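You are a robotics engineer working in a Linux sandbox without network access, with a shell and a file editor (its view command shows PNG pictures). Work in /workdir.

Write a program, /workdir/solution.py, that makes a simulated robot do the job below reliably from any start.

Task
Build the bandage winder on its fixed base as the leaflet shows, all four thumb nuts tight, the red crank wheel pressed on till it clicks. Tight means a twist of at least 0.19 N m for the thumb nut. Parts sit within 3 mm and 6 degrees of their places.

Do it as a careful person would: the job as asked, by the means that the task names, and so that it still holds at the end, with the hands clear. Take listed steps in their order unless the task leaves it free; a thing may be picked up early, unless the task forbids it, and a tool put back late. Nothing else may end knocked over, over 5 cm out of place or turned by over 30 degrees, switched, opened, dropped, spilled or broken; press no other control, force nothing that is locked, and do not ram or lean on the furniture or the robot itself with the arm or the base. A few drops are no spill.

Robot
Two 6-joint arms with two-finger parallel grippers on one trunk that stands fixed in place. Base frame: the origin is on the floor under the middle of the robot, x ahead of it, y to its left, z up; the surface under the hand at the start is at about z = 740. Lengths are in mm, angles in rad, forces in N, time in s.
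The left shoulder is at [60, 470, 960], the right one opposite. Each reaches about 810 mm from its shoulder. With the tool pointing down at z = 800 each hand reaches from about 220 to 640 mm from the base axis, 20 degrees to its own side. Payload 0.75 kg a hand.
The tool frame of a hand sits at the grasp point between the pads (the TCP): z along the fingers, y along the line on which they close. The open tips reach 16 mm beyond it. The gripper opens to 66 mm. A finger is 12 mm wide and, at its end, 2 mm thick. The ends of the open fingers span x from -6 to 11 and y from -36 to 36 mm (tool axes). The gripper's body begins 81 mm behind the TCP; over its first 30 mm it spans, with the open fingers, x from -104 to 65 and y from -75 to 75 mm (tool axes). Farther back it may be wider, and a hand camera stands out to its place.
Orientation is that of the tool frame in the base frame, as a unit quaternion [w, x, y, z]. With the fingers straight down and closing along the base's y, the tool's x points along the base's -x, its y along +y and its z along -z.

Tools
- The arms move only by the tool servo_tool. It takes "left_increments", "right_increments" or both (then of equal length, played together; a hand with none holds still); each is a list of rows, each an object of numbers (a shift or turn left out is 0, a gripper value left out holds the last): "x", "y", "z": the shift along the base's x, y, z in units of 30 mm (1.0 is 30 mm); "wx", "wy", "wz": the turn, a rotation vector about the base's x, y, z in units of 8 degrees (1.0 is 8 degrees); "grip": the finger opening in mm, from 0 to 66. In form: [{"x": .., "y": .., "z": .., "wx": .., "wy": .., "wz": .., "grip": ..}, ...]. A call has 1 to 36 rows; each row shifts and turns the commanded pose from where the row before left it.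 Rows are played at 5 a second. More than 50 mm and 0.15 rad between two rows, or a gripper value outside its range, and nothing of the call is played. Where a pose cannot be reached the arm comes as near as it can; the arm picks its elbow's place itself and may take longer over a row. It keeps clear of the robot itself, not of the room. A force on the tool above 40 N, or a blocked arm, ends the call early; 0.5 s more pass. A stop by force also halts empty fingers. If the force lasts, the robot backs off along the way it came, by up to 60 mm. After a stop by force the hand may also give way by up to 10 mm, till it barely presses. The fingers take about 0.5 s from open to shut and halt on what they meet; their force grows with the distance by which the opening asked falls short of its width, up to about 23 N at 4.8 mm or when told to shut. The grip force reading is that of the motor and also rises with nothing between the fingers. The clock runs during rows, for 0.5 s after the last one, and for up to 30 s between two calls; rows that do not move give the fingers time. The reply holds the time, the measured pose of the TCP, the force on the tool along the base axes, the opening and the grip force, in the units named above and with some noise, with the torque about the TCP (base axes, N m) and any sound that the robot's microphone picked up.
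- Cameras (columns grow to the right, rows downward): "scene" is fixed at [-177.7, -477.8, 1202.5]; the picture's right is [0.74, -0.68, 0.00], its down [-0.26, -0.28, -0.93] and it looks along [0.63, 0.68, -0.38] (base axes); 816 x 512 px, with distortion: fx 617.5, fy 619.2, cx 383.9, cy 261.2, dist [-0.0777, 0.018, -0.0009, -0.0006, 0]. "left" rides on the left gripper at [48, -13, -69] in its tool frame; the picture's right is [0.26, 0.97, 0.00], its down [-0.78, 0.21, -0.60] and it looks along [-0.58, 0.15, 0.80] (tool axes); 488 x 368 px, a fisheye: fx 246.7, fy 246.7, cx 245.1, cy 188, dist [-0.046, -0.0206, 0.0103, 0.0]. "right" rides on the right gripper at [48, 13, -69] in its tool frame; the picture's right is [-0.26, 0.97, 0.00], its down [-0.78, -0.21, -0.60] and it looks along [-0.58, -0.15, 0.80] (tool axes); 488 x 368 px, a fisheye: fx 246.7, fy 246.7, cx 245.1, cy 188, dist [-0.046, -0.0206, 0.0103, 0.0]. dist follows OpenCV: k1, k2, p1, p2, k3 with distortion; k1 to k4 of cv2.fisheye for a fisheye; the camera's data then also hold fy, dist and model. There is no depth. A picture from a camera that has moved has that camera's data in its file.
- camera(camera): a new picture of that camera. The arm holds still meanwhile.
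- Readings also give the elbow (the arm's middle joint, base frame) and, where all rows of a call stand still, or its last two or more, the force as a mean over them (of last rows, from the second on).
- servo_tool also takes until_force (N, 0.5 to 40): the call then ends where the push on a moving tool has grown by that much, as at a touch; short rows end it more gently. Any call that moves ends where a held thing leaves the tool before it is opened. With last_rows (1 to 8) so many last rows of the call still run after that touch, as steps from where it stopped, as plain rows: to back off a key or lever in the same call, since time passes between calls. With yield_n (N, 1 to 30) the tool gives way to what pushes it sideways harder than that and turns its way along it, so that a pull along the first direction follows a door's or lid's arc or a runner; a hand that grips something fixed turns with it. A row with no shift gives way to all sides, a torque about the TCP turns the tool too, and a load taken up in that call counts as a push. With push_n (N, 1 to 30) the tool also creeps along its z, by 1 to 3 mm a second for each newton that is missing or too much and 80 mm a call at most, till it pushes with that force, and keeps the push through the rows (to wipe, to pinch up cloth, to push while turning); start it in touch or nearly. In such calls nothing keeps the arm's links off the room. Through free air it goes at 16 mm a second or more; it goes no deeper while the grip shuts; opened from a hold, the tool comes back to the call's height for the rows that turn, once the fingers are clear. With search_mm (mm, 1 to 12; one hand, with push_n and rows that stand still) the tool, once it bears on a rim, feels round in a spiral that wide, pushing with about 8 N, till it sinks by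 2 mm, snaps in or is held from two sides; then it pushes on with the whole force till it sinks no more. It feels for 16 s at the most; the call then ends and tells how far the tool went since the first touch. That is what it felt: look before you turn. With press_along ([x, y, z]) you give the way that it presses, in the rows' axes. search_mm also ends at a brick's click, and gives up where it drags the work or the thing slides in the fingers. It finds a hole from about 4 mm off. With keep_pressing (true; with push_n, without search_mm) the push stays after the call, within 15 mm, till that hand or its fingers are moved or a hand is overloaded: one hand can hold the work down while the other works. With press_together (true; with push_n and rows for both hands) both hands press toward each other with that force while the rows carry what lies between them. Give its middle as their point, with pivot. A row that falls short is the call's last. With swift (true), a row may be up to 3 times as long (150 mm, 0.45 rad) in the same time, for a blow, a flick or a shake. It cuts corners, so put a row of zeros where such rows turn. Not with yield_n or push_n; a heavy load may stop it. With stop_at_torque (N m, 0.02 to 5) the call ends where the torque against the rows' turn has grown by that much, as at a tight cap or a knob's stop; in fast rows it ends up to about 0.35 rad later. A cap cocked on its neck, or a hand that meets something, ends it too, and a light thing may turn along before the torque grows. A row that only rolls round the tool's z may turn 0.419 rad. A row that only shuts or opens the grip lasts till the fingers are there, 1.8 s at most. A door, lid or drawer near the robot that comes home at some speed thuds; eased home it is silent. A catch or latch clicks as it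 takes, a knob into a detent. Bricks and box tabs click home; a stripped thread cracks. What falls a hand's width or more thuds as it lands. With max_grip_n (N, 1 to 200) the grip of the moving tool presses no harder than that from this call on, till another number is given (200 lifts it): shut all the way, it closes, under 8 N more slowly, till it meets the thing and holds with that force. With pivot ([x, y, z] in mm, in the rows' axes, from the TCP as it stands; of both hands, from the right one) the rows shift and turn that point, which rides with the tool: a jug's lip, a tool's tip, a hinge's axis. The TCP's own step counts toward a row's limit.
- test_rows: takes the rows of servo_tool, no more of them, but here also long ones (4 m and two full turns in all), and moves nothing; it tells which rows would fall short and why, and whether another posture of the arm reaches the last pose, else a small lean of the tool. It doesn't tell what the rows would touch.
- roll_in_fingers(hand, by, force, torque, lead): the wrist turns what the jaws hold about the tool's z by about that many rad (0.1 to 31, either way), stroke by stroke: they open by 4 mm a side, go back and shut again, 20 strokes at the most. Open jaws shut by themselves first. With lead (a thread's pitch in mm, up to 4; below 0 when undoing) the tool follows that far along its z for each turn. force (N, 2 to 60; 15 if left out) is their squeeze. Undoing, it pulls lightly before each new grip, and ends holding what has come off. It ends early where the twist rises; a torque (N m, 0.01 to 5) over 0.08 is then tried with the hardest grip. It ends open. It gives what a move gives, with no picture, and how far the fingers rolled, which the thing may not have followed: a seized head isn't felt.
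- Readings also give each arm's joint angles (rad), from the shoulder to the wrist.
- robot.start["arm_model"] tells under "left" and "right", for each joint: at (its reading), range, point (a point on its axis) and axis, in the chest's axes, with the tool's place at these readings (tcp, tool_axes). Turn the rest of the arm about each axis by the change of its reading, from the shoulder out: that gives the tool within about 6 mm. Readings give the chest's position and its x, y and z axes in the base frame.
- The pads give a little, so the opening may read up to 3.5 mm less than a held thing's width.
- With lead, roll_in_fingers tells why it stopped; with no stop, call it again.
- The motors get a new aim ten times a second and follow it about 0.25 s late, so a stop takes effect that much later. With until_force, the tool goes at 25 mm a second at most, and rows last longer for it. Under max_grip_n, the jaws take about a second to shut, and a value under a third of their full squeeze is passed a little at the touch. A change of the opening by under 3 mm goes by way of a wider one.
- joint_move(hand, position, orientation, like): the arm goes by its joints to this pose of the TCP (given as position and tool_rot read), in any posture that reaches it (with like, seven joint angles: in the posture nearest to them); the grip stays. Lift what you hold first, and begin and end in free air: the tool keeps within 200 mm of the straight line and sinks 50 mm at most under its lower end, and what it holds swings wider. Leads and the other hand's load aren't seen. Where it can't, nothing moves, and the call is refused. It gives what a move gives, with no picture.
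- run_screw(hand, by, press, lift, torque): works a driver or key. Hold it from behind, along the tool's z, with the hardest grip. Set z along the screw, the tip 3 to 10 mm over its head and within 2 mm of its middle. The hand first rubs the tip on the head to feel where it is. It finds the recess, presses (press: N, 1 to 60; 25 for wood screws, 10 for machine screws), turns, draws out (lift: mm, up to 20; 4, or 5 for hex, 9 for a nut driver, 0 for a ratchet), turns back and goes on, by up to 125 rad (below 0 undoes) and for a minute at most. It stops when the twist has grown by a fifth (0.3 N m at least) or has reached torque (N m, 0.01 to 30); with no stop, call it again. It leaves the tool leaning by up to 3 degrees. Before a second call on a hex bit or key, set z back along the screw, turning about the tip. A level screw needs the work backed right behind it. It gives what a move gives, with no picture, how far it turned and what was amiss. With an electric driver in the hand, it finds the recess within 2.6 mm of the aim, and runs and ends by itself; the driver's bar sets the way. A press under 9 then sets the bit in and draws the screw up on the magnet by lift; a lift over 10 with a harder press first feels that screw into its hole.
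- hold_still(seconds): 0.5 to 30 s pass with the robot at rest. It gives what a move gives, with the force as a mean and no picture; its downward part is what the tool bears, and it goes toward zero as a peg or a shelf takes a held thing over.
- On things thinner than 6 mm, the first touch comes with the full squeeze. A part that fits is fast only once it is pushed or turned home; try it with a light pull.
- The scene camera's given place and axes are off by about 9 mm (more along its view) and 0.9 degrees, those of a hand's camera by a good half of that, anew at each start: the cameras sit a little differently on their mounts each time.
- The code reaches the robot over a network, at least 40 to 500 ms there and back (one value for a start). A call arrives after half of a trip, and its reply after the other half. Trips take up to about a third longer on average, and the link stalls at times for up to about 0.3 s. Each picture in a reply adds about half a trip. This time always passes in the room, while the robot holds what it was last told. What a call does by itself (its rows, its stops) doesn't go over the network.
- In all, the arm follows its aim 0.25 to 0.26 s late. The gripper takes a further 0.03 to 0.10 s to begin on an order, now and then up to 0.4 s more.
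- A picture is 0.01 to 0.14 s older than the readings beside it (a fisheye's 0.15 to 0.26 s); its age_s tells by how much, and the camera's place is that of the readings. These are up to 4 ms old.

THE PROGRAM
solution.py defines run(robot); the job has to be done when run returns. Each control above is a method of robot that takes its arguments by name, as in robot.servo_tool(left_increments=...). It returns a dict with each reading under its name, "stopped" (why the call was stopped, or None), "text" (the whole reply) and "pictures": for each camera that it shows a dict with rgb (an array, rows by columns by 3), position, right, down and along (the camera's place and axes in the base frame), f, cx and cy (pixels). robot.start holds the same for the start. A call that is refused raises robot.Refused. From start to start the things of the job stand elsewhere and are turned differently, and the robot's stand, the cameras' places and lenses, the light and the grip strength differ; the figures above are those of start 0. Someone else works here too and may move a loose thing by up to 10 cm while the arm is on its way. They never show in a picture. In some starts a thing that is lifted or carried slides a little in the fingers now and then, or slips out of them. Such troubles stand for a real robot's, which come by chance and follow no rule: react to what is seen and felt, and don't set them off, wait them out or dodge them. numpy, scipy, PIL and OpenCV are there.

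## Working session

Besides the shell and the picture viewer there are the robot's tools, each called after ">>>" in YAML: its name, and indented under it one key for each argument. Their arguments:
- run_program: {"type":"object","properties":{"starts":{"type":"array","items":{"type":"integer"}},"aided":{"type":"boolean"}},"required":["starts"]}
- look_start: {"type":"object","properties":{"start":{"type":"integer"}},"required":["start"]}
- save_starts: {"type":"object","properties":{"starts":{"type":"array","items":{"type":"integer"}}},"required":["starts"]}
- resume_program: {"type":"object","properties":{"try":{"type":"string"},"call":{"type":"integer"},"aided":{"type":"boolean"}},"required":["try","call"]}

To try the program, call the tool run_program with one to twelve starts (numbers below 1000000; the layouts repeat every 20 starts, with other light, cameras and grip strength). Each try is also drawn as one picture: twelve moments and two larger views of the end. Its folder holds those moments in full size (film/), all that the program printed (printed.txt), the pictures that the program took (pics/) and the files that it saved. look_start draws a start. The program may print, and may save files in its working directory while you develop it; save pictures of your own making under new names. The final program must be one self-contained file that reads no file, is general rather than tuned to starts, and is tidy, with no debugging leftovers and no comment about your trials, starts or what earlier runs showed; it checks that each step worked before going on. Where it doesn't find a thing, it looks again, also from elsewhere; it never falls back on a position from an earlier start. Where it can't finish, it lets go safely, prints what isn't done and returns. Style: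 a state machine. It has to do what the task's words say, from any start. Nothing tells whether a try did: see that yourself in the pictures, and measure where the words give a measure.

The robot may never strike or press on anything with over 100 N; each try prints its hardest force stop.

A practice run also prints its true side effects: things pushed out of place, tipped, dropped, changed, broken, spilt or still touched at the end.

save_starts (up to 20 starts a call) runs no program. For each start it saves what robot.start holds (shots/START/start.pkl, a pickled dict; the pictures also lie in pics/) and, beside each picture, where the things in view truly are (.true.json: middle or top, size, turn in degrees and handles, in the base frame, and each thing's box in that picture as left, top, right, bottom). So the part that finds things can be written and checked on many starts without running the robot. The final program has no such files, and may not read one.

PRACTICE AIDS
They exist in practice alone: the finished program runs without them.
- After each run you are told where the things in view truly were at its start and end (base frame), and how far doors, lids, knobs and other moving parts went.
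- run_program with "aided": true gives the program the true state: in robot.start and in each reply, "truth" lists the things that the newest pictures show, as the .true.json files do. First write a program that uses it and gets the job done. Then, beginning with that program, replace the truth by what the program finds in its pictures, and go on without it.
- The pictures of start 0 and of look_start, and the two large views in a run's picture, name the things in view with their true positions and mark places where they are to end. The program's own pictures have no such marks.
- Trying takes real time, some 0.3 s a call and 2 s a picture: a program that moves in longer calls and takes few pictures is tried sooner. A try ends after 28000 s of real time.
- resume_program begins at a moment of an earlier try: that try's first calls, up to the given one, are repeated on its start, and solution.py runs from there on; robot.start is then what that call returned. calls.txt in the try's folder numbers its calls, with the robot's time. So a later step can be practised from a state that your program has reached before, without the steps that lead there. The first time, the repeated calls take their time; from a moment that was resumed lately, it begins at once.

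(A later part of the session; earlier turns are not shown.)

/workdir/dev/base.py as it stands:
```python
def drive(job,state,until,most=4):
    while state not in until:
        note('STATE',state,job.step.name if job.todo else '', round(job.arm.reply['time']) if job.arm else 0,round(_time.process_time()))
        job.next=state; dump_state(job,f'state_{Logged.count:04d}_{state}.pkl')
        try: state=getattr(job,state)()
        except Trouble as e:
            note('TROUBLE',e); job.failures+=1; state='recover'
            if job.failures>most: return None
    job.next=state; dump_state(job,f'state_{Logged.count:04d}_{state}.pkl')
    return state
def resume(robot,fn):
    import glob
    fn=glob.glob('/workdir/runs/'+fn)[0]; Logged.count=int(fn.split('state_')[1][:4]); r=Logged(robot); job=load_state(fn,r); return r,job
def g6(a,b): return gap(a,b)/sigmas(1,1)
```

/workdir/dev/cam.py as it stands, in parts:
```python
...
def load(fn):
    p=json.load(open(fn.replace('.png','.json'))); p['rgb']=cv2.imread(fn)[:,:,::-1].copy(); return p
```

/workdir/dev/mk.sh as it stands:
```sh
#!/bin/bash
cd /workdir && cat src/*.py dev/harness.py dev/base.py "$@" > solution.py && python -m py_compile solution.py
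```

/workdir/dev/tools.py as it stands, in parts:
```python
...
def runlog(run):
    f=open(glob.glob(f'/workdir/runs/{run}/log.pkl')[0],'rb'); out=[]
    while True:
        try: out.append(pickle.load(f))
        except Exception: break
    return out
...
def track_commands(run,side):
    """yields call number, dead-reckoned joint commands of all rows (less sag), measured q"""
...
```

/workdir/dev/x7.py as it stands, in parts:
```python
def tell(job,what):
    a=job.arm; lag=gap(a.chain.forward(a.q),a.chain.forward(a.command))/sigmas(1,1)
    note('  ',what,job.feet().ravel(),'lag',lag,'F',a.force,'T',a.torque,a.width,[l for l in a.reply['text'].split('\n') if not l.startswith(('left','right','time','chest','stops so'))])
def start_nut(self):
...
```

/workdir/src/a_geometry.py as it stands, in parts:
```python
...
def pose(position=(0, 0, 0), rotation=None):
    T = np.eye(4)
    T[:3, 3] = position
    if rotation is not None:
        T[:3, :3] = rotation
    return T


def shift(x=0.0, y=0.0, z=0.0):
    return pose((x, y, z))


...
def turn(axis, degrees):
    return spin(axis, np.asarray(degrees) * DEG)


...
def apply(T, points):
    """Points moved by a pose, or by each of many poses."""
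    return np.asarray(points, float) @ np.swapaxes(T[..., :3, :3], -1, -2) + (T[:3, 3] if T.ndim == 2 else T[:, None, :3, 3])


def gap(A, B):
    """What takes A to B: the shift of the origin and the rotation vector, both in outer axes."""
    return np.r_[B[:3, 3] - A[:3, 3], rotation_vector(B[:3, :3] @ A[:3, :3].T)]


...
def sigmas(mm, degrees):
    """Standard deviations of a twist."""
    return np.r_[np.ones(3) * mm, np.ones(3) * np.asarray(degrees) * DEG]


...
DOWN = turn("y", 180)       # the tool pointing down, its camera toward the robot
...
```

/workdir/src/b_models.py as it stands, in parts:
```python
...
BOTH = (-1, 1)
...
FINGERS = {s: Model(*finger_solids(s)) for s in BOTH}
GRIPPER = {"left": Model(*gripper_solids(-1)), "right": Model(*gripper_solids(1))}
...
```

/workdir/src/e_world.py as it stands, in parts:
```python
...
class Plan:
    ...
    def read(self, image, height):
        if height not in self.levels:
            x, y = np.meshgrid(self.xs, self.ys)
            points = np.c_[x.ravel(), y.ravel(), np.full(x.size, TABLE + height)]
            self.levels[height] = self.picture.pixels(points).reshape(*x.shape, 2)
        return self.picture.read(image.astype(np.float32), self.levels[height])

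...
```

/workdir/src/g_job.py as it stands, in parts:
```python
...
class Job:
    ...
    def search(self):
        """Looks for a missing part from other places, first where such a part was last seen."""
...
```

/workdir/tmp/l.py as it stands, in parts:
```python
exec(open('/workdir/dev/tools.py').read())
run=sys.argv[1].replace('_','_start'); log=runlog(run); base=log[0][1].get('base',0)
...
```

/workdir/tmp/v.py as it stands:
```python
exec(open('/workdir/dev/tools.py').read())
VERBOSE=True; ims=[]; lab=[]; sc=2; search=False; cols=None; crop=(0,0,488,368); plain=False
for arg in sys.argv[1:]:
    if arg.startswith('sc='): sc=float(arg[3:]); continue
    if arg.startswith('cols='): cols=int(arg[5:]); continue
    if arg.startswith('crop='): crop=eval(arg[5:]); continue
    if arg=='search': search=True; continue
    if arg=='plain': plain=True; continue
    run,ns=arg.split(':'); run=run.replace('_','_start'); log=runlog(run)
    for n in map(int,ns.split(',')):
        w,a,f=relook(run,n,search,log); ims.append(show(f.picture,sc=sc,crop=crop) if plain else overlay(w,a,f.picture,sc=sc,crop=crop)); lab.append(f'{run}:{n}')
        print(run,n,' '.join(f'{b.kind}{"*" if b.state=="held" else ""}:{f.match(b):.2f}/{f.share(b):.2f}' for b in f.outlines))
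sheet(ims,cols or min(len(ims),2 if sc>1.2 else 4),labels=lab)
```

```bash
cd /workdir; cat > tmp/t.py <<'E'
exec(open('/workdir/dev/tools.py').read())
run=sys.argv[1].replace('_','_start'); log=runlog(run); base=log[0][1].get('base',0); last=None
for n in range(int(sys.argv[3]),int(sys.argv[4])+1):
    o=log[n-base][2]
    t=[(t['centre'],t['size'],t['yaw']) for t in o.get('truth',[]) if sys.argv[2] in t['name']]
    if t and t!=last: print(n,t); last=t
    extra=[l for l in o['text'].split('\n') if not l.startswith(('left','right','time','chest','stops so','stopped','truth'))]
    if extra and log[n-base][0]!='camera': print(n,extra)
E
python tmp/t.py 014_3 bearing 286 340 | cut -c1-200; python tmp/l.py 014_3 296 299 | cut -c1-200; python tmp/t.py 014_8 cheek 22 48 | cut -c1-200;  python tmp/l.py 014_8 28 32 | cut -c1-200; python tmp/t.py 014_3 nut 1 398 | grep -n "274.0\|318.0" | cut -c1-150 | sed -n '1,100p' | awk '{print $1, ($0 ~ /274.0/)}' | uniq -f1
```

```text
286 [([477.0, 140.0, 804.0], [23.0, 32.0, 20.0], 90.0), ([402.0, -85.0, 750.0], [23.0, 32.0, 20.0], 176.0)]
297 [([477.0, 140.0, 804.0], [23.0, 32.0, 20.0], 90.0), ([401.0, -85.0, 750.0], [23.0, 32.0, 20.0], 176.0)]
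298 [([477.0, 140.0, 804.0], [23.0, 32.0, 20.0], 90.0), ([401.0, -83.0, 750.0], [23.0, 32.0, 20.0], 171.0)]
296 servo_tool right 5 [ -5.05  -3.62 -10.41  -0.61   0.79  -0.24] {} 834.6 [398.6, -89.6, 755.5] F [2.5, 0.2, 1.3] T [-0.06, 0.09, 0.13] 37.3  
297 servo_tool right 2 [0. 0. 0. 0. 0. 0.] {} 835.9 [398.4, -89.4, 755.3] F [-0.4, 0.7, 4.0] T [-0.02, -0.12, -0.02] 22.4  
298 servo_tool right 8 [ 3.33  3.57 49.04  1.62 -1.34  0.16] {} 838.5 [396.9, -89.7, 784.8] F [-1.0, 0.0, -0.3] T [0.04, -0.08, -0.1] 0.1 stopped in row 8 (right hand): the held thing left the tool; t
299 servo_tool right 2 [0. 0. 0. 0. 0. 0.] {} 840.0 [397.0, -90.2, 784.5] F [-0.3, -0.9, -0.2] T [-0.02, 0.11, 0.05] 31.0  
22 [([509.0, -87.0, 768.0], [16.0, 166.0, 56.0], -76.0), ([604.0, -161.0, 768.0], [16.0, 166.0, 56.0], -104.0)]
29 [([509.0, -86.0, 768.0], [16.0, 166.0, 56.0], -76.0), ([604.0, -161.0, 768.0], [16.0, 166.0, 56.0], -104.0)]
30 [([508.0, -85.0, 792.0], [16.0, 166.0, 56.0], -76.0), ([604.0, -161.0, 768.0], [16.0, 166.0, 56.0], -104.0)]
31 [([501.0, -90.0, 768.0], [16.0, 166.0, 56.0], -73.0), ([604.0, -161.0, 768.0], [16.0, 166.0, 56.0], -104.0)]
41 [([502.0, -91.0, 768.0], [16.0, 166.0, 56.0], -74.0), ([604.0, -161.0, 768.0], [16.0, 166.0, 56.0], -104.0)]
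42 [([502.0, -92.0, 792.0], [16.0, 166.0, 56.0], -73.0), ([604.0, -161.0, 768.0], [16.0, 166.0, 56.0], -104.0)]
43 [([296.0, -40.0, 795.0], [16.0, 166.0, 56.0], 180.0), ([604.0, -161.0, 768.0], [16.0, 166.0, 56.0], -104.0)]
44 [([296.0, -40.0, 794.0], [16.0, 166.0, 56.0], 180.0), ([604.0, -161.0, 768.0], [16.0, 166.0, 56.0], -104.0)]
46 [([297.0, -37.0, 776.0], [16.0, 166.0, 56.0], -180.0), ([604.0, -161.0, 768.0], [16.0, 166.0, 56.0], -104.0)]
47 [([298.0, -35.0, 768.0], [16.0, 166.0, 56.0], -180.0), ([604.0, -161.0, 768.0], [16.0, 166.0, 56.0], -104.0)]
28 servo_tool right 6 [ 3.37  2.69 -4.65  0.27 -0.37 -0.07] {} 83.6 [498.3, -86.7, 798.8] F [-3.4, -4.1, 2.2] T [-0.12, 0.14, 0.01] 30.2  
29 servo_tool right 2 [0. 0. 0. 0. 0. 0.] {} 85.1 [498.9, -86.5, 798.8] F [-0.7, -0.6, 4.4] T [-0.13, 0.2, 0.02] 15.4  
30 servo_tool right 8 [ 3.52  4.87 54.61  1.98 -1.88  0.6 ] {} 87.6 [497.2, -85.5, 822.9] F [1.0, 0.3, -5.3] T [0.09, -0.17, 0.01] 15.4  
31 servo_tool right 36 [-214.28   54.31  -31.42  -10.33   18.31 -102.56] {} 90.7 [495.3, -82.8, 934.0] F [3.5, 2.9, 1.3] T [-0.09, 0.06, 0.0] 0.0 stopped in row 8 (right hand): the held thing left the
32 servo_tool right 2 [0. 0. 0. 0. 0. 0.] {} 92.2 [496.1, -83.8, 933.8] F [3.1, 3.0, 2.0] T [-0.15, 0.11, -0.03] 24.0  
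1:1 0
4:171 1
```

```bash
cd /workdir; export OMP_NUM_THREADS=1; python tmp/l.py 014_19 431 437 | cut -c1-330; python - <<'E'
exec(open('/workdir/dev/tools.py').read())
log=runlog('014_start19'); print(log[433][2]['text'][-900:])
log=runlog('014_start11'); print([l for l in log[524][2]['text'].split('\n') if not l.startswith(('left','right'))])
E
grep identify runs/014_start3/notes.txt | grep "^\[30[0-9]"; python tmp/v.py sc=1.5 014_3:303,375 014_19:434 014_11:520
```

```text
431 servo_tool left 31 [  -9.45 -391.79 -175.72    5.07  -39.15   -1.78] {} 1096.2 [240.5, 39.4, 827.6] F [0.3, -2.1, 3.0] T [0.11, -0.01, 0.14] 38.9  
432 camera left 0  
433 servo_tool left 7 [ 18.43  -3.11 -40.86  -0.87  -0.13   0.49] {} 1099.2 [244.8, 39.8, 818.1] F [-0.1, 0.1, 2.3] T [0.09, -0.02, 0.11] 38.9  
434 camera left 0  
435 servo_tool left 13 [ 13.26   0.7  -41.1   -0.15   0.02   1.08] {} 1102.9 [245.1, 41.2, 816.3] F [-0.3, 1.4, 3.1] T [0.09, 0.01, 0.05] 38.9  
436 servo_tool left 25 [ 13.43   0.34 -41.73  -0.11   0.04   0.65] {} 1105.3 [244.6, 41.6, 815.0] F [0.2, -0.1, 2.0] T [0.12, -0.03, 0.08] 38.9  
437 servo_tool left 2 [0. 0. 0. 0. 0. 0.] {} 1106.5 [244.7, 41.7, 814.9] F [-0.9, -1.2, 2.7] T [0.06, 0.07, 0.14] 0.0  
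ion: [244.8, 39.8, 818.1]
left_tool_rot: [0.34, -0.067, 0.938, 0.003]
left_wrist_force: [-0.1, 0.1, 2.3]
left_ft_torque: [0.09, -0.02, 0.11]
left_gripper_width: 38.9
left_grip_force: 0.2
left_joint angles: [1.442, 0.609, 0.0, 1.691, -0.857, 1.004, 2.124]
left_elbow: [90.8, 251.2, 1173.5]
left hand out of reach, approached as far as the arm can: row 2 (row 2: the arm would meet the robot's body; short by 6.0 mm and 0.0 rad)
right_position: [247.1, -433.1, 997.7]
right_tool_rot: [0.008, 0.014, 1.0, -0.018]
right_wrist_force: [3.3, 1.8, -0.2]
right_ft_torque: [-0.01, -0.11, 0.02]
right_gripper_width: 23.8
right_grip_force: 0.1
right_joint angles: [0.234, -0.552, 0.0, 2.286, -0.038, 1.401, 0.267]
right_elbow: [-44.8, -496.2, 1245.2]
left joints allow a turn about the tool's z of: [0.524, -0.175]
chest position: [0.1, 0.0, 960.2]
chest axes: [[1.0, 0.0, 0.0], [0.0, 1.0, 0.0], [0.0, 0.0, 1.0]]
['time: 1466.8', 'chest position: [0.1, -0.1, 959.9]', 'chest axes: [[1.0, 0.0001, -0.0002], [-0.0001, 1.0, 0.0001], [0.0002, -0.0001, 1.0]]', 'stops so far: 1, the hardest at 40 N', 'stopped in row 25 (left hand): the force on the tool passed its limit at 40 N (the readings are from after the stop); the commanded pose is now the measured one']
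[301] identify bearing [0.26, 0.54, 0.54, 0.11, 0.08, 0.08] [396. -84.] 1.0 0.38
[303] identify bearing [0.08, 0.08, 0.22, 0.11, 0.06, 0.38] [396. -83.] 1.0 0.34
014_start3 303 plate:0.74/0.72 cheek:0.90/0.90 bearing:0.61/0.39 bar:0.71/0.66 bar:0.54/0.54 nut:0.95/0.91 nut:0.39/0.39 nut:0.81/0.79 nut:0.86/0.88
014_start3 375 plate:0.54/0.56 rack:0.39/0.25 wheel:0.53/0.39
014_start19 434 plate:0.90/0.90 rack:0.70/0.62 cheek:0.57/0.53 roller:0.87/0.88 roller:0.89/0.88 spindle:0.69/0.29 bar:0.79/0.86 nut:0.93/0.90 nut:0.89/0.91 nut:0.92/0.90 nut:0.95/0.95 wheel:0.79/0.71
014_start11 520 plate:0.99/0.99 rack:0.72/0.61 cheek:0.48/0.20 cheek:0.80/0.77 roller:0.78/0.73 roller:0.91/0.72 roller:0.62/0.58 bar:0.86/0.86 nut:0.89/0.82
```

View /workdir/tmp/a.png

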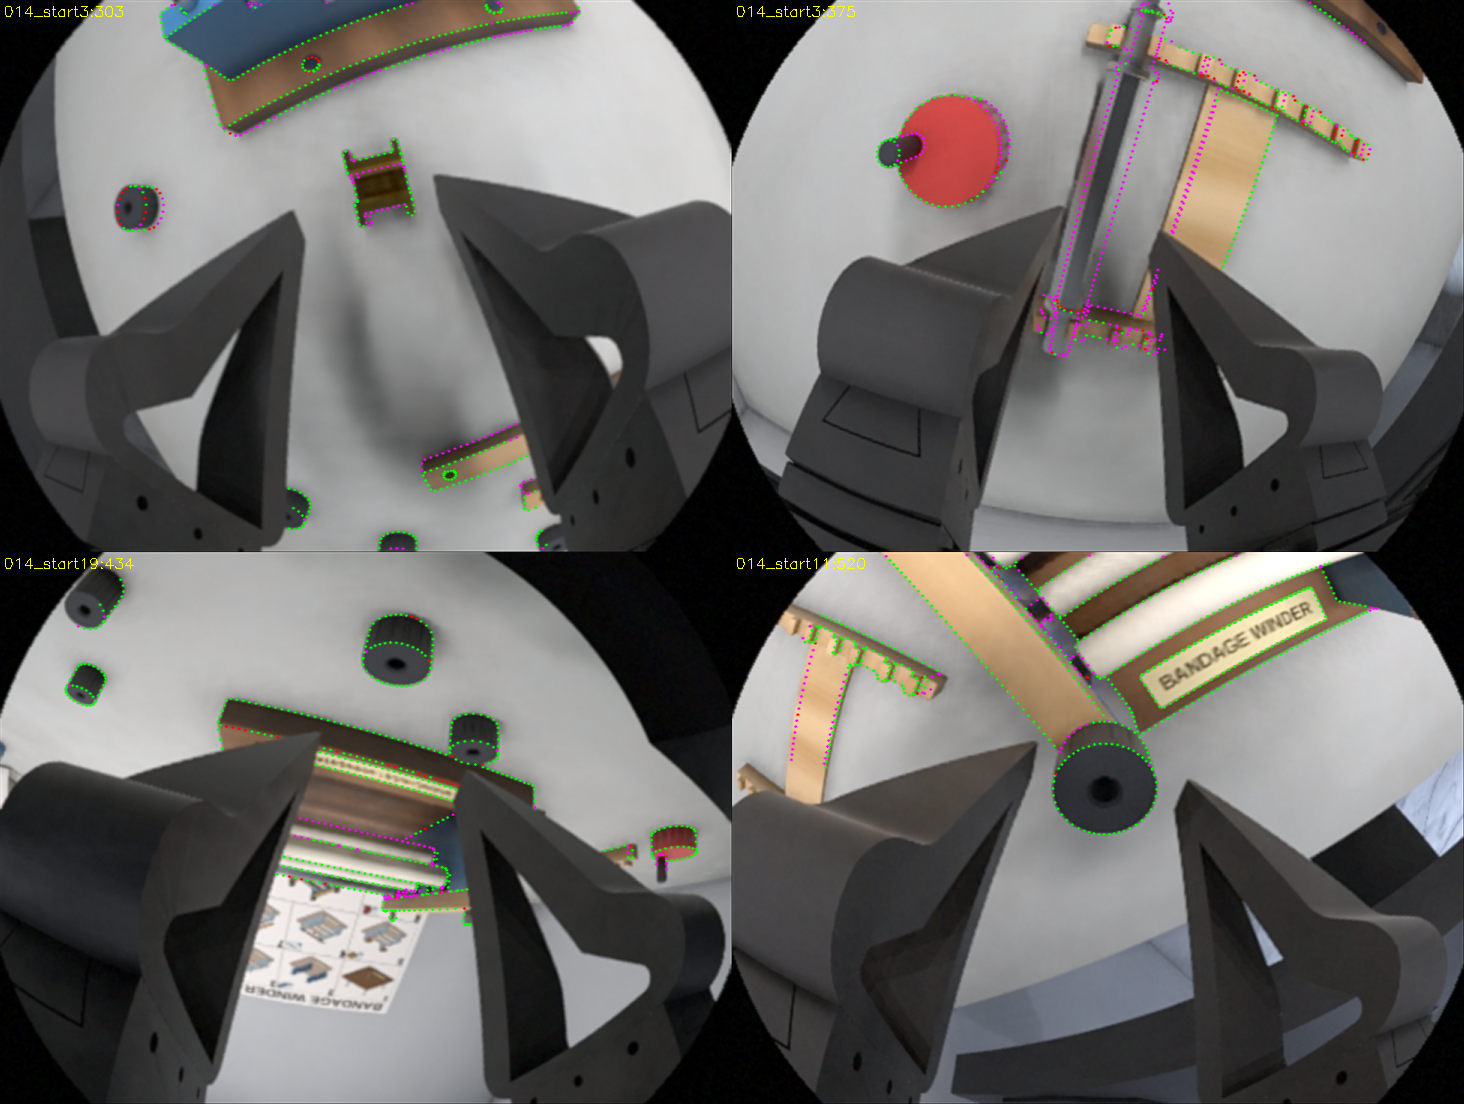

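```bash
cd /workdir; export OMP_NUM_THREADS=1; python - <<'E'
import cv2,glob
a=cv2.imread('start0/pics/000_scene.png'); f=sorted(glob.glob('runs/014_start19/film/*')); print(f[-3:]); b=cv2.imread(f[-2]); print(b.shape)
b=cv2.resize(b,(int(b.shape[1]*512/b.shape[0]),512))
cv2.imwrite('tmp/a.png',cv2.hconcat([a,b]))
E
grep -l "out of reach" runs/01*/calls.txt | head; python - <<'E'
exec(open('/workdir/dev/tools.py').read())
for d in sorted(glob.glob('runs/014_*')):
    for n,(name,k,o) in enumerate(runlog(d[5:])):
        t=[l for l in o.get('text','').split('\n') if 'out of reach' in l]
        if t and name!='camera': print(d[5:],n,t[0][:5],t[0][55:200],o[t[0].split()[0]+'_position'])
E
```

```text
['runs/014_start19/film/09_851s.png', 'runs/014_start19/film/10_998s.png', 'runs/014_start19/film/11_1168s.png']
(400, 640, 3)
014_start11 557 left  n: row 2 (row 2: the arm would meet the robot's body; short by 6.0 mm and 0.0 rad) [316.8, 167.8, 772.5]
014_start11 558 left  n: row 4 (row 4: the arm would meet the robot's body; short by 4.0 mm and 0.0 rad) [317.0, 167.1, 772.7]
014_start19 433 left  n: row 2 (row 2: the arm would meet the robot's body; short by 6.0 mm and 0.0 rad) [244.8, 39.8, 818.1]
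014_start19 435 left  n: row 4 (row 4: the arm would meet the robot's body; short by 5.0 mm and 0.0 rad) [245.1, 41.2, 816.3]
014_start19 436 left  n: row 9 (row 9: the arm would meet the robot's body; short by 4.0 mm and 0.0 rad) [244.6, 41.6, 815.0]
014_start19 443 left  n: row 4 (row 4: the arm would meet the robot's body; short by 3.0 mm and 0.0 rad) [244.9, 40.4, 815.9]
014_start19 445 left  n: row 4 (row 4: the arm would meet the robot's body; short by 7.0 mm and 0.0 rad) [244.7, 40.1, 815.2]
014_start19 446 left  n: row 9 (row 9: the arm would meet the robot's body; short by 4.0 mm and 0.0 rad) [244.2, 39.6, 815.1]
014_start19 453 left  n: row 5 (row 5: the arm would meet the robot's body; short by 13.0 mm and 0.0 rad) [244.4, 40.9, 814.8]
014_start19 455 left  n: row 4 (row 4: the arm would meet the robot's body; short by 7.0 mm and 0.0 rad) [244.6, 40.7, 814.8]
014_start19 456 left  n: row 9 (row 9: the arm would meet the robot's body; short by 4.0 mm and 0.0 rad) [243.8, 40.0, 814.6]
014_start19 463 left  n: row 5 (row 5: the arm would meet the robot's body; short by 12.0 mm and 0.0 rad) [243.7, 40.1, 814.9]
014_start19 465 left  n: row 4 (row 4: the arm would meet the robot's body; short by 7.0 mm and 0.0 rad) [243.9, 39.3, 815.0]
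014_start19 466 left  n: row 9 (row 9: the arm would meet the robot's body; short by 4.0 mm and 0.0 rad) [242.6, 38.6, 814.5]
```

View /workdir/tmp/a.png

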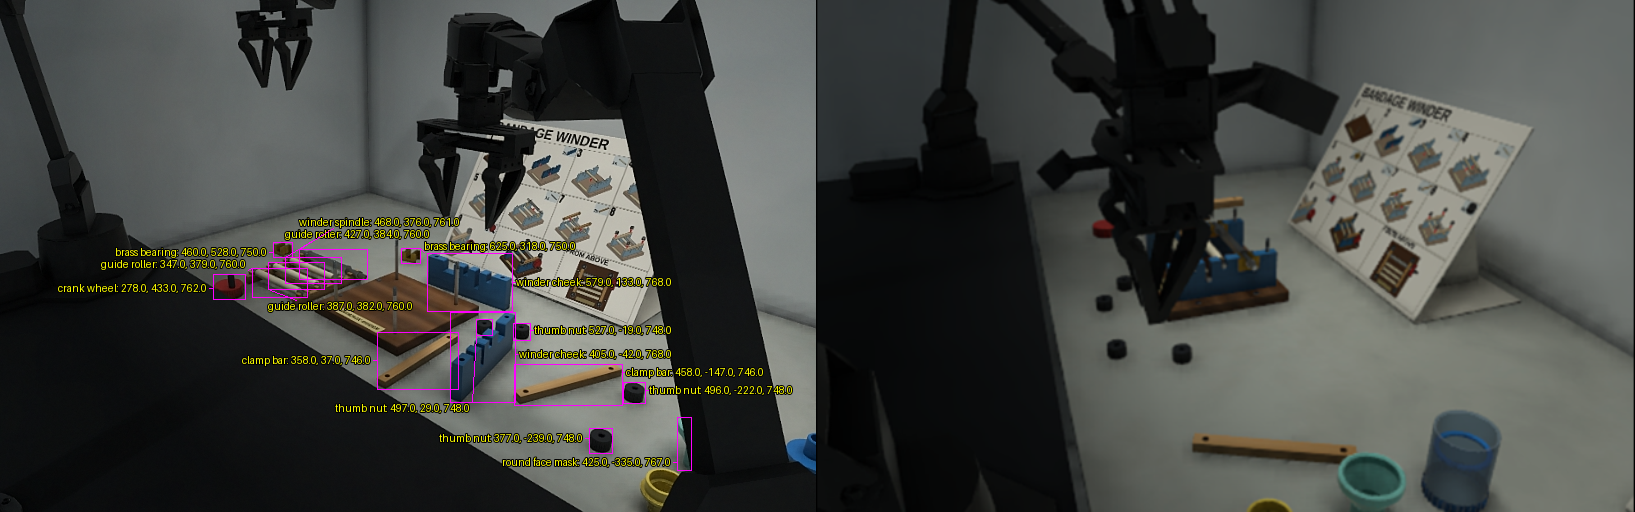

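```bash
cd /workdir; export OMP_NUM_THREADS=1; python - <<'E'
exec(open('/workdir/dev/tools.py').read())
for run,side,n0 in (('014_start3','right',298),('014_start8','right',31),('014_start11','left',524),('013_start0','left',98)):
    prev=None
    for n,c,q,o in track_commands(run,side):
        if n0-3<=n<=n0+7 and prev is not None: print(run[4:],n,'STOP' if o['stopped'] else '    ','c-q',((c[-1]-q)*1000).round(0),'moved',((q-prev)*1000).round(0))
        prev=q
E
```

```text
start3 295      c-q [ -5.  -4.  -0.  26.  13. -42.] moved [ -4.  54. -37. -26. -14.  31.]
start3 296      c-q [ -7.  -2.  10.  36.  10. -53.] moved [  0.  11.   5. -23.  -9.  22.]
start3 297      c-q [ -7.  -2.   8.  45.  13. -61.] moved [ 0.  0.  2. -9. -2.  7.]
start3 298 STOP c-q [ -5. -38.   4.  37.  17. -56.] moved [  0. -71.   7.  69.  53. -77.]
start3 299      c-q [-0. 27.  1.  1.  3. -2.] moved [ 0. -0.  1.  1. -2.  2.]
start3 300      c-q [  3.  -4.  14.  13.   6. -11.] moved [ 16. -92.  24.  59.  64. -59.]
start3 302      c-q [ 2. 33. 13.  4.  6.  2.] moved [ -13.  -30.   47.   22.  -63. -100.]
start3 304      c-q [ 0. 32. 10.  2.  5. -1.] moved [2. 1. 2. 2. 1. 4.]
start3 305      c-q [ 5. -7. 20. -0.  7.  5.] moved [ 17. -97.   6.  74.  82. -76.]
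start8 28      c-q [-1. 18. -0. -0.  0. -1.] moved [ -1.  21. -12.   2. -10.  -2.]
start8 29      c-q [-1. 18. -2. -1.  6. -3.] moved [ 0. -1.  2.  1. -6.  2.]
start8 30      c-q [  0. -34.  -0.  -2.  -2.   5.] moved [ -1. -31. -28.  -7.  69.   7.]
start8 31 STOP c-q [ -373.    42.   325.    12.   -18. -2195.] moved [  -3.  -97. -198.   -9.  293.   19.]
start8 32      c-q [-3. 33. -1.  2.  4. -3.] moved [ 3. -1.  4. -2. -3.  3.]
start8 33      c-q [-4. -8. 15.  2. -3.  0.] moved [  -2.   -4. -106.   -5.  120.    9.]
start8 35      c-q [-5. 58. -7.  3.  2. -8.] moved [  -2.  -22.  375.   15. -359.   23.]
start8 37      c-q [ -1.  61. -15.  -6.   5.  -1.] moved [  3.  79.  19.   1. -97. -14.]
start11 521      c-q [  1. -17.  -4.   2.   8.   5.] moved [-0. -2. -6. -4.  1. -0.]
start11 522      c-q [  2. -16.  -3.  -3.   7.  13.] moved [-2. -0. -0.  5.  0. -8.]
start11 523      c-q [ 11.  14.  23.  -6. -24. -10.] moved [    9.    33.   -49.   -20.    54. -2998.]
start11 524 STOP c-q [  14.  -23.   26.   29.   54. -601.] moved [  -17.   -26.    42.    -5.  -110. -2319.]
start11 525      c-q [ 1. 25.  4.  2. -1. -8.] moved [-1.  0. -1. -2.  2.  8.]
start11 526      c-q [ 1. -7.  4.  5. -9. -9.] moved [ -0. -54. -44.  -2. 116.   5.]
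start11 528      c-q [  8.  45.  -5. -12.   6.  11.] moved [ 522.  412. -492. -100. -210. -421.]
start11 530      c-q [  4.  44. -15. -13.   0.  11.] moved [ -5. 111. -56.  -3. -47.   5.]
start0 96      c-q [  0.   5.  16.  -2. -14.   7.] moved [-1. 19. -9.  4. 11.  6.]
start0 98 STOP c-q [  1.  93.  29.  -2. -73.   1.] moved [ -1.  19.  56.  -1. -97.  -0.]
start0 99      c-q [-0. -2.  2.  2. -1.  3.] moved [  0. -25. -42.  -1.  77.   0.]
start0 100      c-q [ -9.  54.  -3.  11.   1. -15.] moved [-652.   94.   33.    7. -115.  403.]
start0 102      c-q [-3. 56. -8.  6.  3. -4.] moved [  17.    4.   65.  -51. -102.   32.]
start0 103      c-q [-6. 52. -9. 12.  0. -6.] moved [  3.  24.   2.  -6. -16.   6.]
start0 104      c-q [-6. 51. -9. 12.  1. -6.] moved [ 0.  1.  0. -0. -1.  0.]
start0 105      c-q [ -6.   3.  -6.  14.   6. -12.] moved [  5. -70. -34.  -1. 106.  -0.]
```

```bash
cd /workdir; cat > dev/x8.py <<'E'
def run(robot):
    out=[]
    w,x,y,z=robot.start['left_tool_rot']; S=pose(robot.start['left_position'],Rotation.from_quat([x,y,z,w]).as_matrix())
    def row(a,b): return dict(zip(("x","y","z","wx","wy","wz"),(gap(a,b)/sigmas(30,8)).tolist()))
    for yy,zz in ((30,760),(250,760),(30,830),(30,900),(450,760)):
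        for head,tilt,yaw in ((0,0,0),(0,0,90),(0,0,-90),(0,0,170),(0,20,0),(0,40,0),(0,-20,170),(-40,30,0),(-60,-30,170),(0,30,90)):
            if (yy,zz)!=(30,760) and (head,tilt,yaw) not in((0,0,0),(0,0,170),(0,40,0),(0,-20,170)): continue
            R=turn('z',head)@turn('z',yaw)@turn('y',-tilt)@DOWN
            P=[S,shift(440,yy,950)@R]+[shift(440-8*k,yy,zz)@R for k in range(34)]
            try: o=robot.test_rows(left_increments=[row(a,b) for a,b in zip(P,P[1:])]); t=o['text']
            except robot.Refused as e: t='refused '+str(e)
            out.append((yy,zz,head,tilt,yaw,P,t))
    _pk.dump(out,open('deck.pkl','wb'))
E
dev/mk.sh dev/x8.py
```

```text
(no output)
```

>>> run_program:
  starts: [19]
  aided: true

```text
start 19: the program ran to its end; ended at 2 s after 26 calls; force stops 0; side effects: none; picture: runs/015_start19/film.png
truly, at the start (base frame, mm): winder cheek middle [535.0, -67.0, 768.0], turned -76.0 degrees; brass bearing middle [611.0, 192.0, 750.0], turned 130.0 degrees; clamp bar middle [470.0, -210.0, 746.0], turned -90.0 degrees; winder cheek middle [539.0, -158.0, 768.0], turned -76.0 degrees; brass bearing middle [302.0, 234.0, 750.0], turned -87.0 degrees; clamp bar middle [381.0, -328.0, 746.0], turned -116.0 degrees; guide roller middle [396.0, 275.0, 760.0], turned 2.0 degrees; guide roller middle [436.0, 276.0, 760.0], turned 2.0 degrees; guide roller middle [476.0, 278.0, 760.0], turned 2.0 degrees; winder spindle middle [516.0, 269.0, 761.0], turned 2.0 degrees; thumb nut middle [263.0, -90.0, 748.0], turned 145.0 degrees; thumb nut middle [309.0, 99.0, 748.0], turned -12.0 degrees; thumb nut middle [340.0, -127.0, 748.0], turned -103.0 degrees; thumb nut middle [268.0, 43.0, 748.0], turned 36.0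 degrees; crank wheel middle [321.0, 345.0, 762.0], turned 1.0 degrees; notched rest middle [457.0, 277.0, 751.0], turned -88.0 degrees
truly, at the end (base frame, mm): winder cheek middle [535.0, -67.0, 768.0], turned -76.0 degrees; brass bearing middle [611.0, 192.0, 750.0], turned 130.0 degrees; clamp bar middle [470.0, -210.0, 746.0], turned -90.0 degrees; winder cheek middle [539.0, -158.0, 768.0], turned -76.0 degrees; brass bearing middle [302.0, 234.0, 750.0], turned -87.0 degrees; clamp bar middle [381.0, -328.0, 746.0], turned -116.0 degrees; guide roller middle [396.0, 275.0, 760.0], turned 2.0 degrees; guide roller middle [436.0, 276.0, 760.0], turned 2.0 degrees; guide roller middle [476.0, 278.0, 760.0], turned 2.0 degrees; winder spindle middle [516.0, 269.0, 761.0], turned 2.0 degrees; thumb nut middle [263.0, -90.0, 748.0], turned 145.0 degrees; thumb nut middle [309.0, 99.0, 748.0], turned -12.0 degrees; thumb nut middle [340.0, -127.0, 748.0], turned -103.0 degrees; thumb nut middle [268.0, 43.0, 748.0], turned 36.0 degrees; crank wheel middle [321.0, 345.0, 762.0], turned 1.0 degrees; notched rest middle [457.0, 277.0, 751.0], turned -88.0 degrees
```

```bash
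cd /workdir; python - <<'E'
import pickle,glob
o=pickle.load(open(sorted(glob.glob('runs/*/deck.pkl'))[-1],'rb'))
print(o[0][-1][:900])
for r in o: print(r[:5],r[-1][:170].replace('\n',' '))
E
```

```text
left hand would fall short: row 1, 32, 33, 34, 35 (row 1: the arm is stretched; short by 6.0 mm and 0.0 rad; no clear posture reaches the last pose from here)
(30, 760, 0, 0, 0) left hand would fall short: row 1, 32, 33, 34, 35 (row 1: the arm is stretched; short by 6.0 mm and 0.0 rad; no clear posture reaches the last pose from here)
(30, 760, 0, 0, 90) left hand would fall short: row 1, 28, 29, 30, 31, 32, 33, 34, 35 (row 1: the arm is stretched; short by 11.0 mm and 0.07 rad; no clear posture reaches the last pose from
(30, 760, 0, 0, -90) left hand would fall short: row 1, 28, 29, 30, 31, 32, 33, 34, 35 (row 1: the arm is stretched; short by 10.0 mm and 0.07 rad; no clear posture reaches the last pose from
(30, 760, 0, 0, 170) left hand would fall short: row 1, 2, 3, 4, 5, 6, 7, 8, 9, 10, 11, 12, 13, 14, 15, 16, 17, 18, 19, 20, 21, 22, 23, 24, 25, 26, 27, 28, 29, 30, 31, 32, 33, 34, 35 (row 1: 
(30, 760, 0, 20, 0) left hand would fall short: row 24, 25, 26, 27, 28, 29, 30, 31, 32, 33, 34, 35 (row 24: the arm would meet the robot's body; short by 5.0 mm and 0.0 rad; no clear posture
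(30, 760, 0, 40, 0) left hand would fall short: row 23, 24, 25, 26, 27, 28, 29, 30, 31, 32, 33, 34, 35 (row 23: the arm would meet the robot's body; short by 10.0 mm and 0.0 rad; no clear po
(30, 760, 0, -20, 170) left hand would fall short: row 1, 2, 3, 4, 5, 6, 7, 8, 9, 10, 11, 12, 13, 14, 15, 16, 17, 18, 19, 20, 21, 22, 23, 24, 25, 26, 27, 28, 29, 30, 31, 32, 33, 34, 35 (row 1: 
(30, 760, -40, 30, 0) left hand would fall short: row 24, 25, 26, 27, 28, 29, 30, 31, 32, 33, 34, 35 (row 24: the arm would meet the robot's body; short by 6.0 mm and 0.0 rad; no clear posture
(30, 760, -60, -30, 170) left hand would fall short: row 24, 25, 26, 27, 28, 29, 30, 31, 32, 33, 34, 35 (row 24: the arm would meet the robot's body; short by 6.0 mm and 0.0 rad; no clear posture
(30, 760, 0, 30, 90) left hand would fall short: row 1, 2, 3, 4, 5, 6, 7, 8, 9, 10, 11, 12, 13, 14, 15, 16, 17, 18, 19, 20, 21, 22, 23, 24, 25, 26, 27, 28, 29, 30, 31, 32, 33, 34, 35 (row 1: 
(250, 760, 0, 0, 0) left hand would fall short: row 32, 33, 34, 35 (row 32: the arm would meet the robot's body; short by 7.0 mm and 0.0 rad; no clear posture reaches the last pose from here
(250, 760, 0, 0, 170) left hand would fall short: row 1, 2, 3, 4, 5, 6, 7, 8, 9, 10, 11, 12, 13, 14, 15, 16, 17, 18, 19, 20, 21, 22, 23, 24, 25, 26, 27, 28, 29, 30, 31, 32, 33, 34, 35 (row 1: 
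(250, 760, 0, 40, 0) left hand would fall short: row 23, 24, 25, 26, 27, 28, 29, 30, 31, 32, 33, 34, 35 (row 23: the arm would meet the robot's body; short by 10.0 mm and 0.0 rad; no clear po
(250, 760, 0, -20, 170) left hand would fall short: row 1, 2, 3, 4, 5, 6, 7, 8, 9, 10, 11, 12, 13, 14, 15, 16, 17, 18, 19, 20, 21, 22, 23, 24, 25, 26, 27, 28, 29, 30, 31, 32, 33, 34, 35 (row 1: 
(30, 830, 0, 0, 0) left hand would fall short: row 1, 34, 35 (row 1: the arm is stretched; short by 6.0 mm and 0.0 rad; no clear posture reaches the last pose from here)
(30, 830, 0, 0, 170) left hand would fall short: row 1, 2, 3, 4, 5, 6, 7, 8, 9, 10, 11, 12, 13, 14, 15, 16, 17, 18, 19, 20, 21, 22, 23, 24, 25, 26, 27, 28, 29, 30, 31, 32, 33, 34, 35 (row 1: 
(30, 830, 0, 40, 0) left hand would fall short: row 34, 35 (row 34: the arm would meet the robot's body; short by 11.0 mm and 0.0 rad; no clear posture reaches the last pose from here)
(30, 830, 0, -20, 170) left hand would fall short: row 1, 2, 3, 4, 5, 6, 7, 8, 9, 10, 11, 12, 13, 14, 15, 16, 17, 18, 19, 20, 21, 22, 23, 24, 25, 26, 27, 28, 29, 30, 31, 32, 33, 34, 35 (row 1: 
(30, 900, 0, 0, 0) left hand would fall short: row 1 (row 1: the arm is stretched; short by 6.0 mm and 0.0 rad; another posture of the arm reaches the last pose)
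(30, 900, 0, 0, 170) left hand would fall short: row 1, 2, 3, 4, 5, 6, 7, 8, 9, 10, 11, 12, 13, 14, 15, 16, 17, 18, 19, 20, 21, 22, 23, 24, 25, 26, 27, 28, 29, 30, 31, 32, 33, 34, 35 (row 1: 
(30, 900, 0, 40, 0) every row is in reach
(30, 900, 0, -20, 170) left hand would fall short: row 1, 2, 3, 4, 5, 6, 7, 8, 9, 10, 11, 12, 13, 14, 15, 16, 17, 18, 19, 20, 21, 22, 23, 24, 25, 26, 27, 28, 29, 30, 31, 32, 33, 34, 35 (row 1: 
(450, 760, 0, 0, 0) left hand would fall short: row 28, 29, 30, 31, 32, 33, 34, 35 (row 28: the arm would meet the robot's body; short by 4.0 mm and 0.0 rad; no clear posture reaches the las
(450, 760, 0, 0, 170) left hand would fall short: row 23, 24, 25, 26, 27, 28, 29, 30, 31, 32, 33, 34, 35 (row 23: the arm would meet the robot's body; short by 8.0 mm and 0.017 rad; no clear p
(450, 760, 0, 40, 0) left hand would fall short: row 2, 3, 4, 5, 6, 7, 8, 9, 10, 11, 12, 13, 14, 15, 16, 17, 18, 19, 20, 21, 22, 23, 24, 25, 26, 27, 28, 29, 30, 31, 32, 33, 34, 35 (row 2: the
(450, 760, 0, -20, 170) left hand would fall short: row 18, 19, 20, 21, 22, 23, 24, 25, 26, 27, 28, 29, 30, 31, 32, 33, 34, 35 (row 18: the arm would meet the robot's body; short by 8.0 mm and 0
```

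```bash
cd /workdir; export OMP_NUM_THREADS=1; cat > tmp/d1.py <<'E'
exec(open('/workdir/dev/tools.py').read())
import re
o=pickle.load(open('runs/015_start19/deck.pkl','rb')); data=[]
for yy,zz,head,tilt,yaw,P,t in o:
    m=re.search(r'row ([\d, ]+) \(',t)
    if not m: continue
    rows=[int(x) for x in m.group(1).split(',') if int(x)>1]
    if rows and rows[0]>3: data.append(((yy,zz,head,tilt,yaw),shift(4)@P[rows[0]]))
for run,n in (('014_start11',558),('014_start19',436)):
    r=runlog(run)[n][2]; w,x,y,z=r['left_tool_rot']; data.append((run,pose(r['left_position'],Rotation.from_quat([x,y,z,w]).as_matrix())))
pts=GRIPPER['left'].skin
pts=np.vstack([pts]+[FINGERS[s].skin+(0,s*33,0) for s in BOTH])
for k,T in data:
    p=apply(T,pts); print(k,T[:3,3].round(),[ (lambda q: round(q[:,0].min()) if len(q) else '-')(p[p[:,2]<top]) for top in range(840,930,10)])
E
python tmp/d1.py
```

```text
(30, 760, 0, 0, 0) [204.  30. 760.] [139, 139, 139, 139, 139, 139, 139, 139, 139]
(30, 760, 0, 0, 90) [236.  30. 760.] [161, 161, 161, 161, 161, 161, 161, 161, 161]
(30, 760, 0, 0, -90) [236.  30. 760.] [161, 161, 161, 161, 161, 161, 161, 161, 161]
(30, 760, 0, 20, 0) [268.  30. 760.] [176, 176, 176, 176, 176, 176, 176, 176, 176]
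(30, 760, 0, 40, 0) [276.  30. 760.] [169, 165, 157, 150, 142, 131, 124, 116, 116]
(30, 760, -40, 30, 0) [268.  30. 760.] [173, 173, 173, 173, 173, 169, 165, 160, 156]
(30, 760, -60, -30, 170) [268.  30. 760.] [176, 176, 176, 176, 176, 176, 176, 176, 176]
(250, 760, 0, 0, 0) [204. 250. 760.] [139, 139, 139, 139, 139, 139, 139, 139, 139]
(250, 760, 0, 40, 0) [276. 250. 760.] [169, 165, 157, 150, 142, 131, 124, 116, 116]
(30, 830, 0, 0, 0) [188.  30. 830.] [174, 172, 171, 162, 158, 157, 123, 123, 123]
(30, 830, 0, 40, 0) [188.  30. 830.] [95, 87, 81, 81, 81, 81, 81, 81, 77]
(450, 760, 0, 0, 0) [236. 450. 760.] [171, 171, 171, 171, 171, 171, 171, 171, 171]
(450, 760, 0, 0, 170) [276. 450. 760.] [236, 235, 176, 174, 169, 169, 169, 169, 169]
(450, 760, 0, -20, 170) [316. 450. 760.] [176, 176, 176, 176, 176, 176, 176, 176, 176]
014_start11 [317. 167. 773.] [180, 178, 178, 178, 178, 178, 178, 178, 178]
014_start19 [245.  42. 815.] [142, 139, 139, 139, 139, 139, 134, 127, 120]
```

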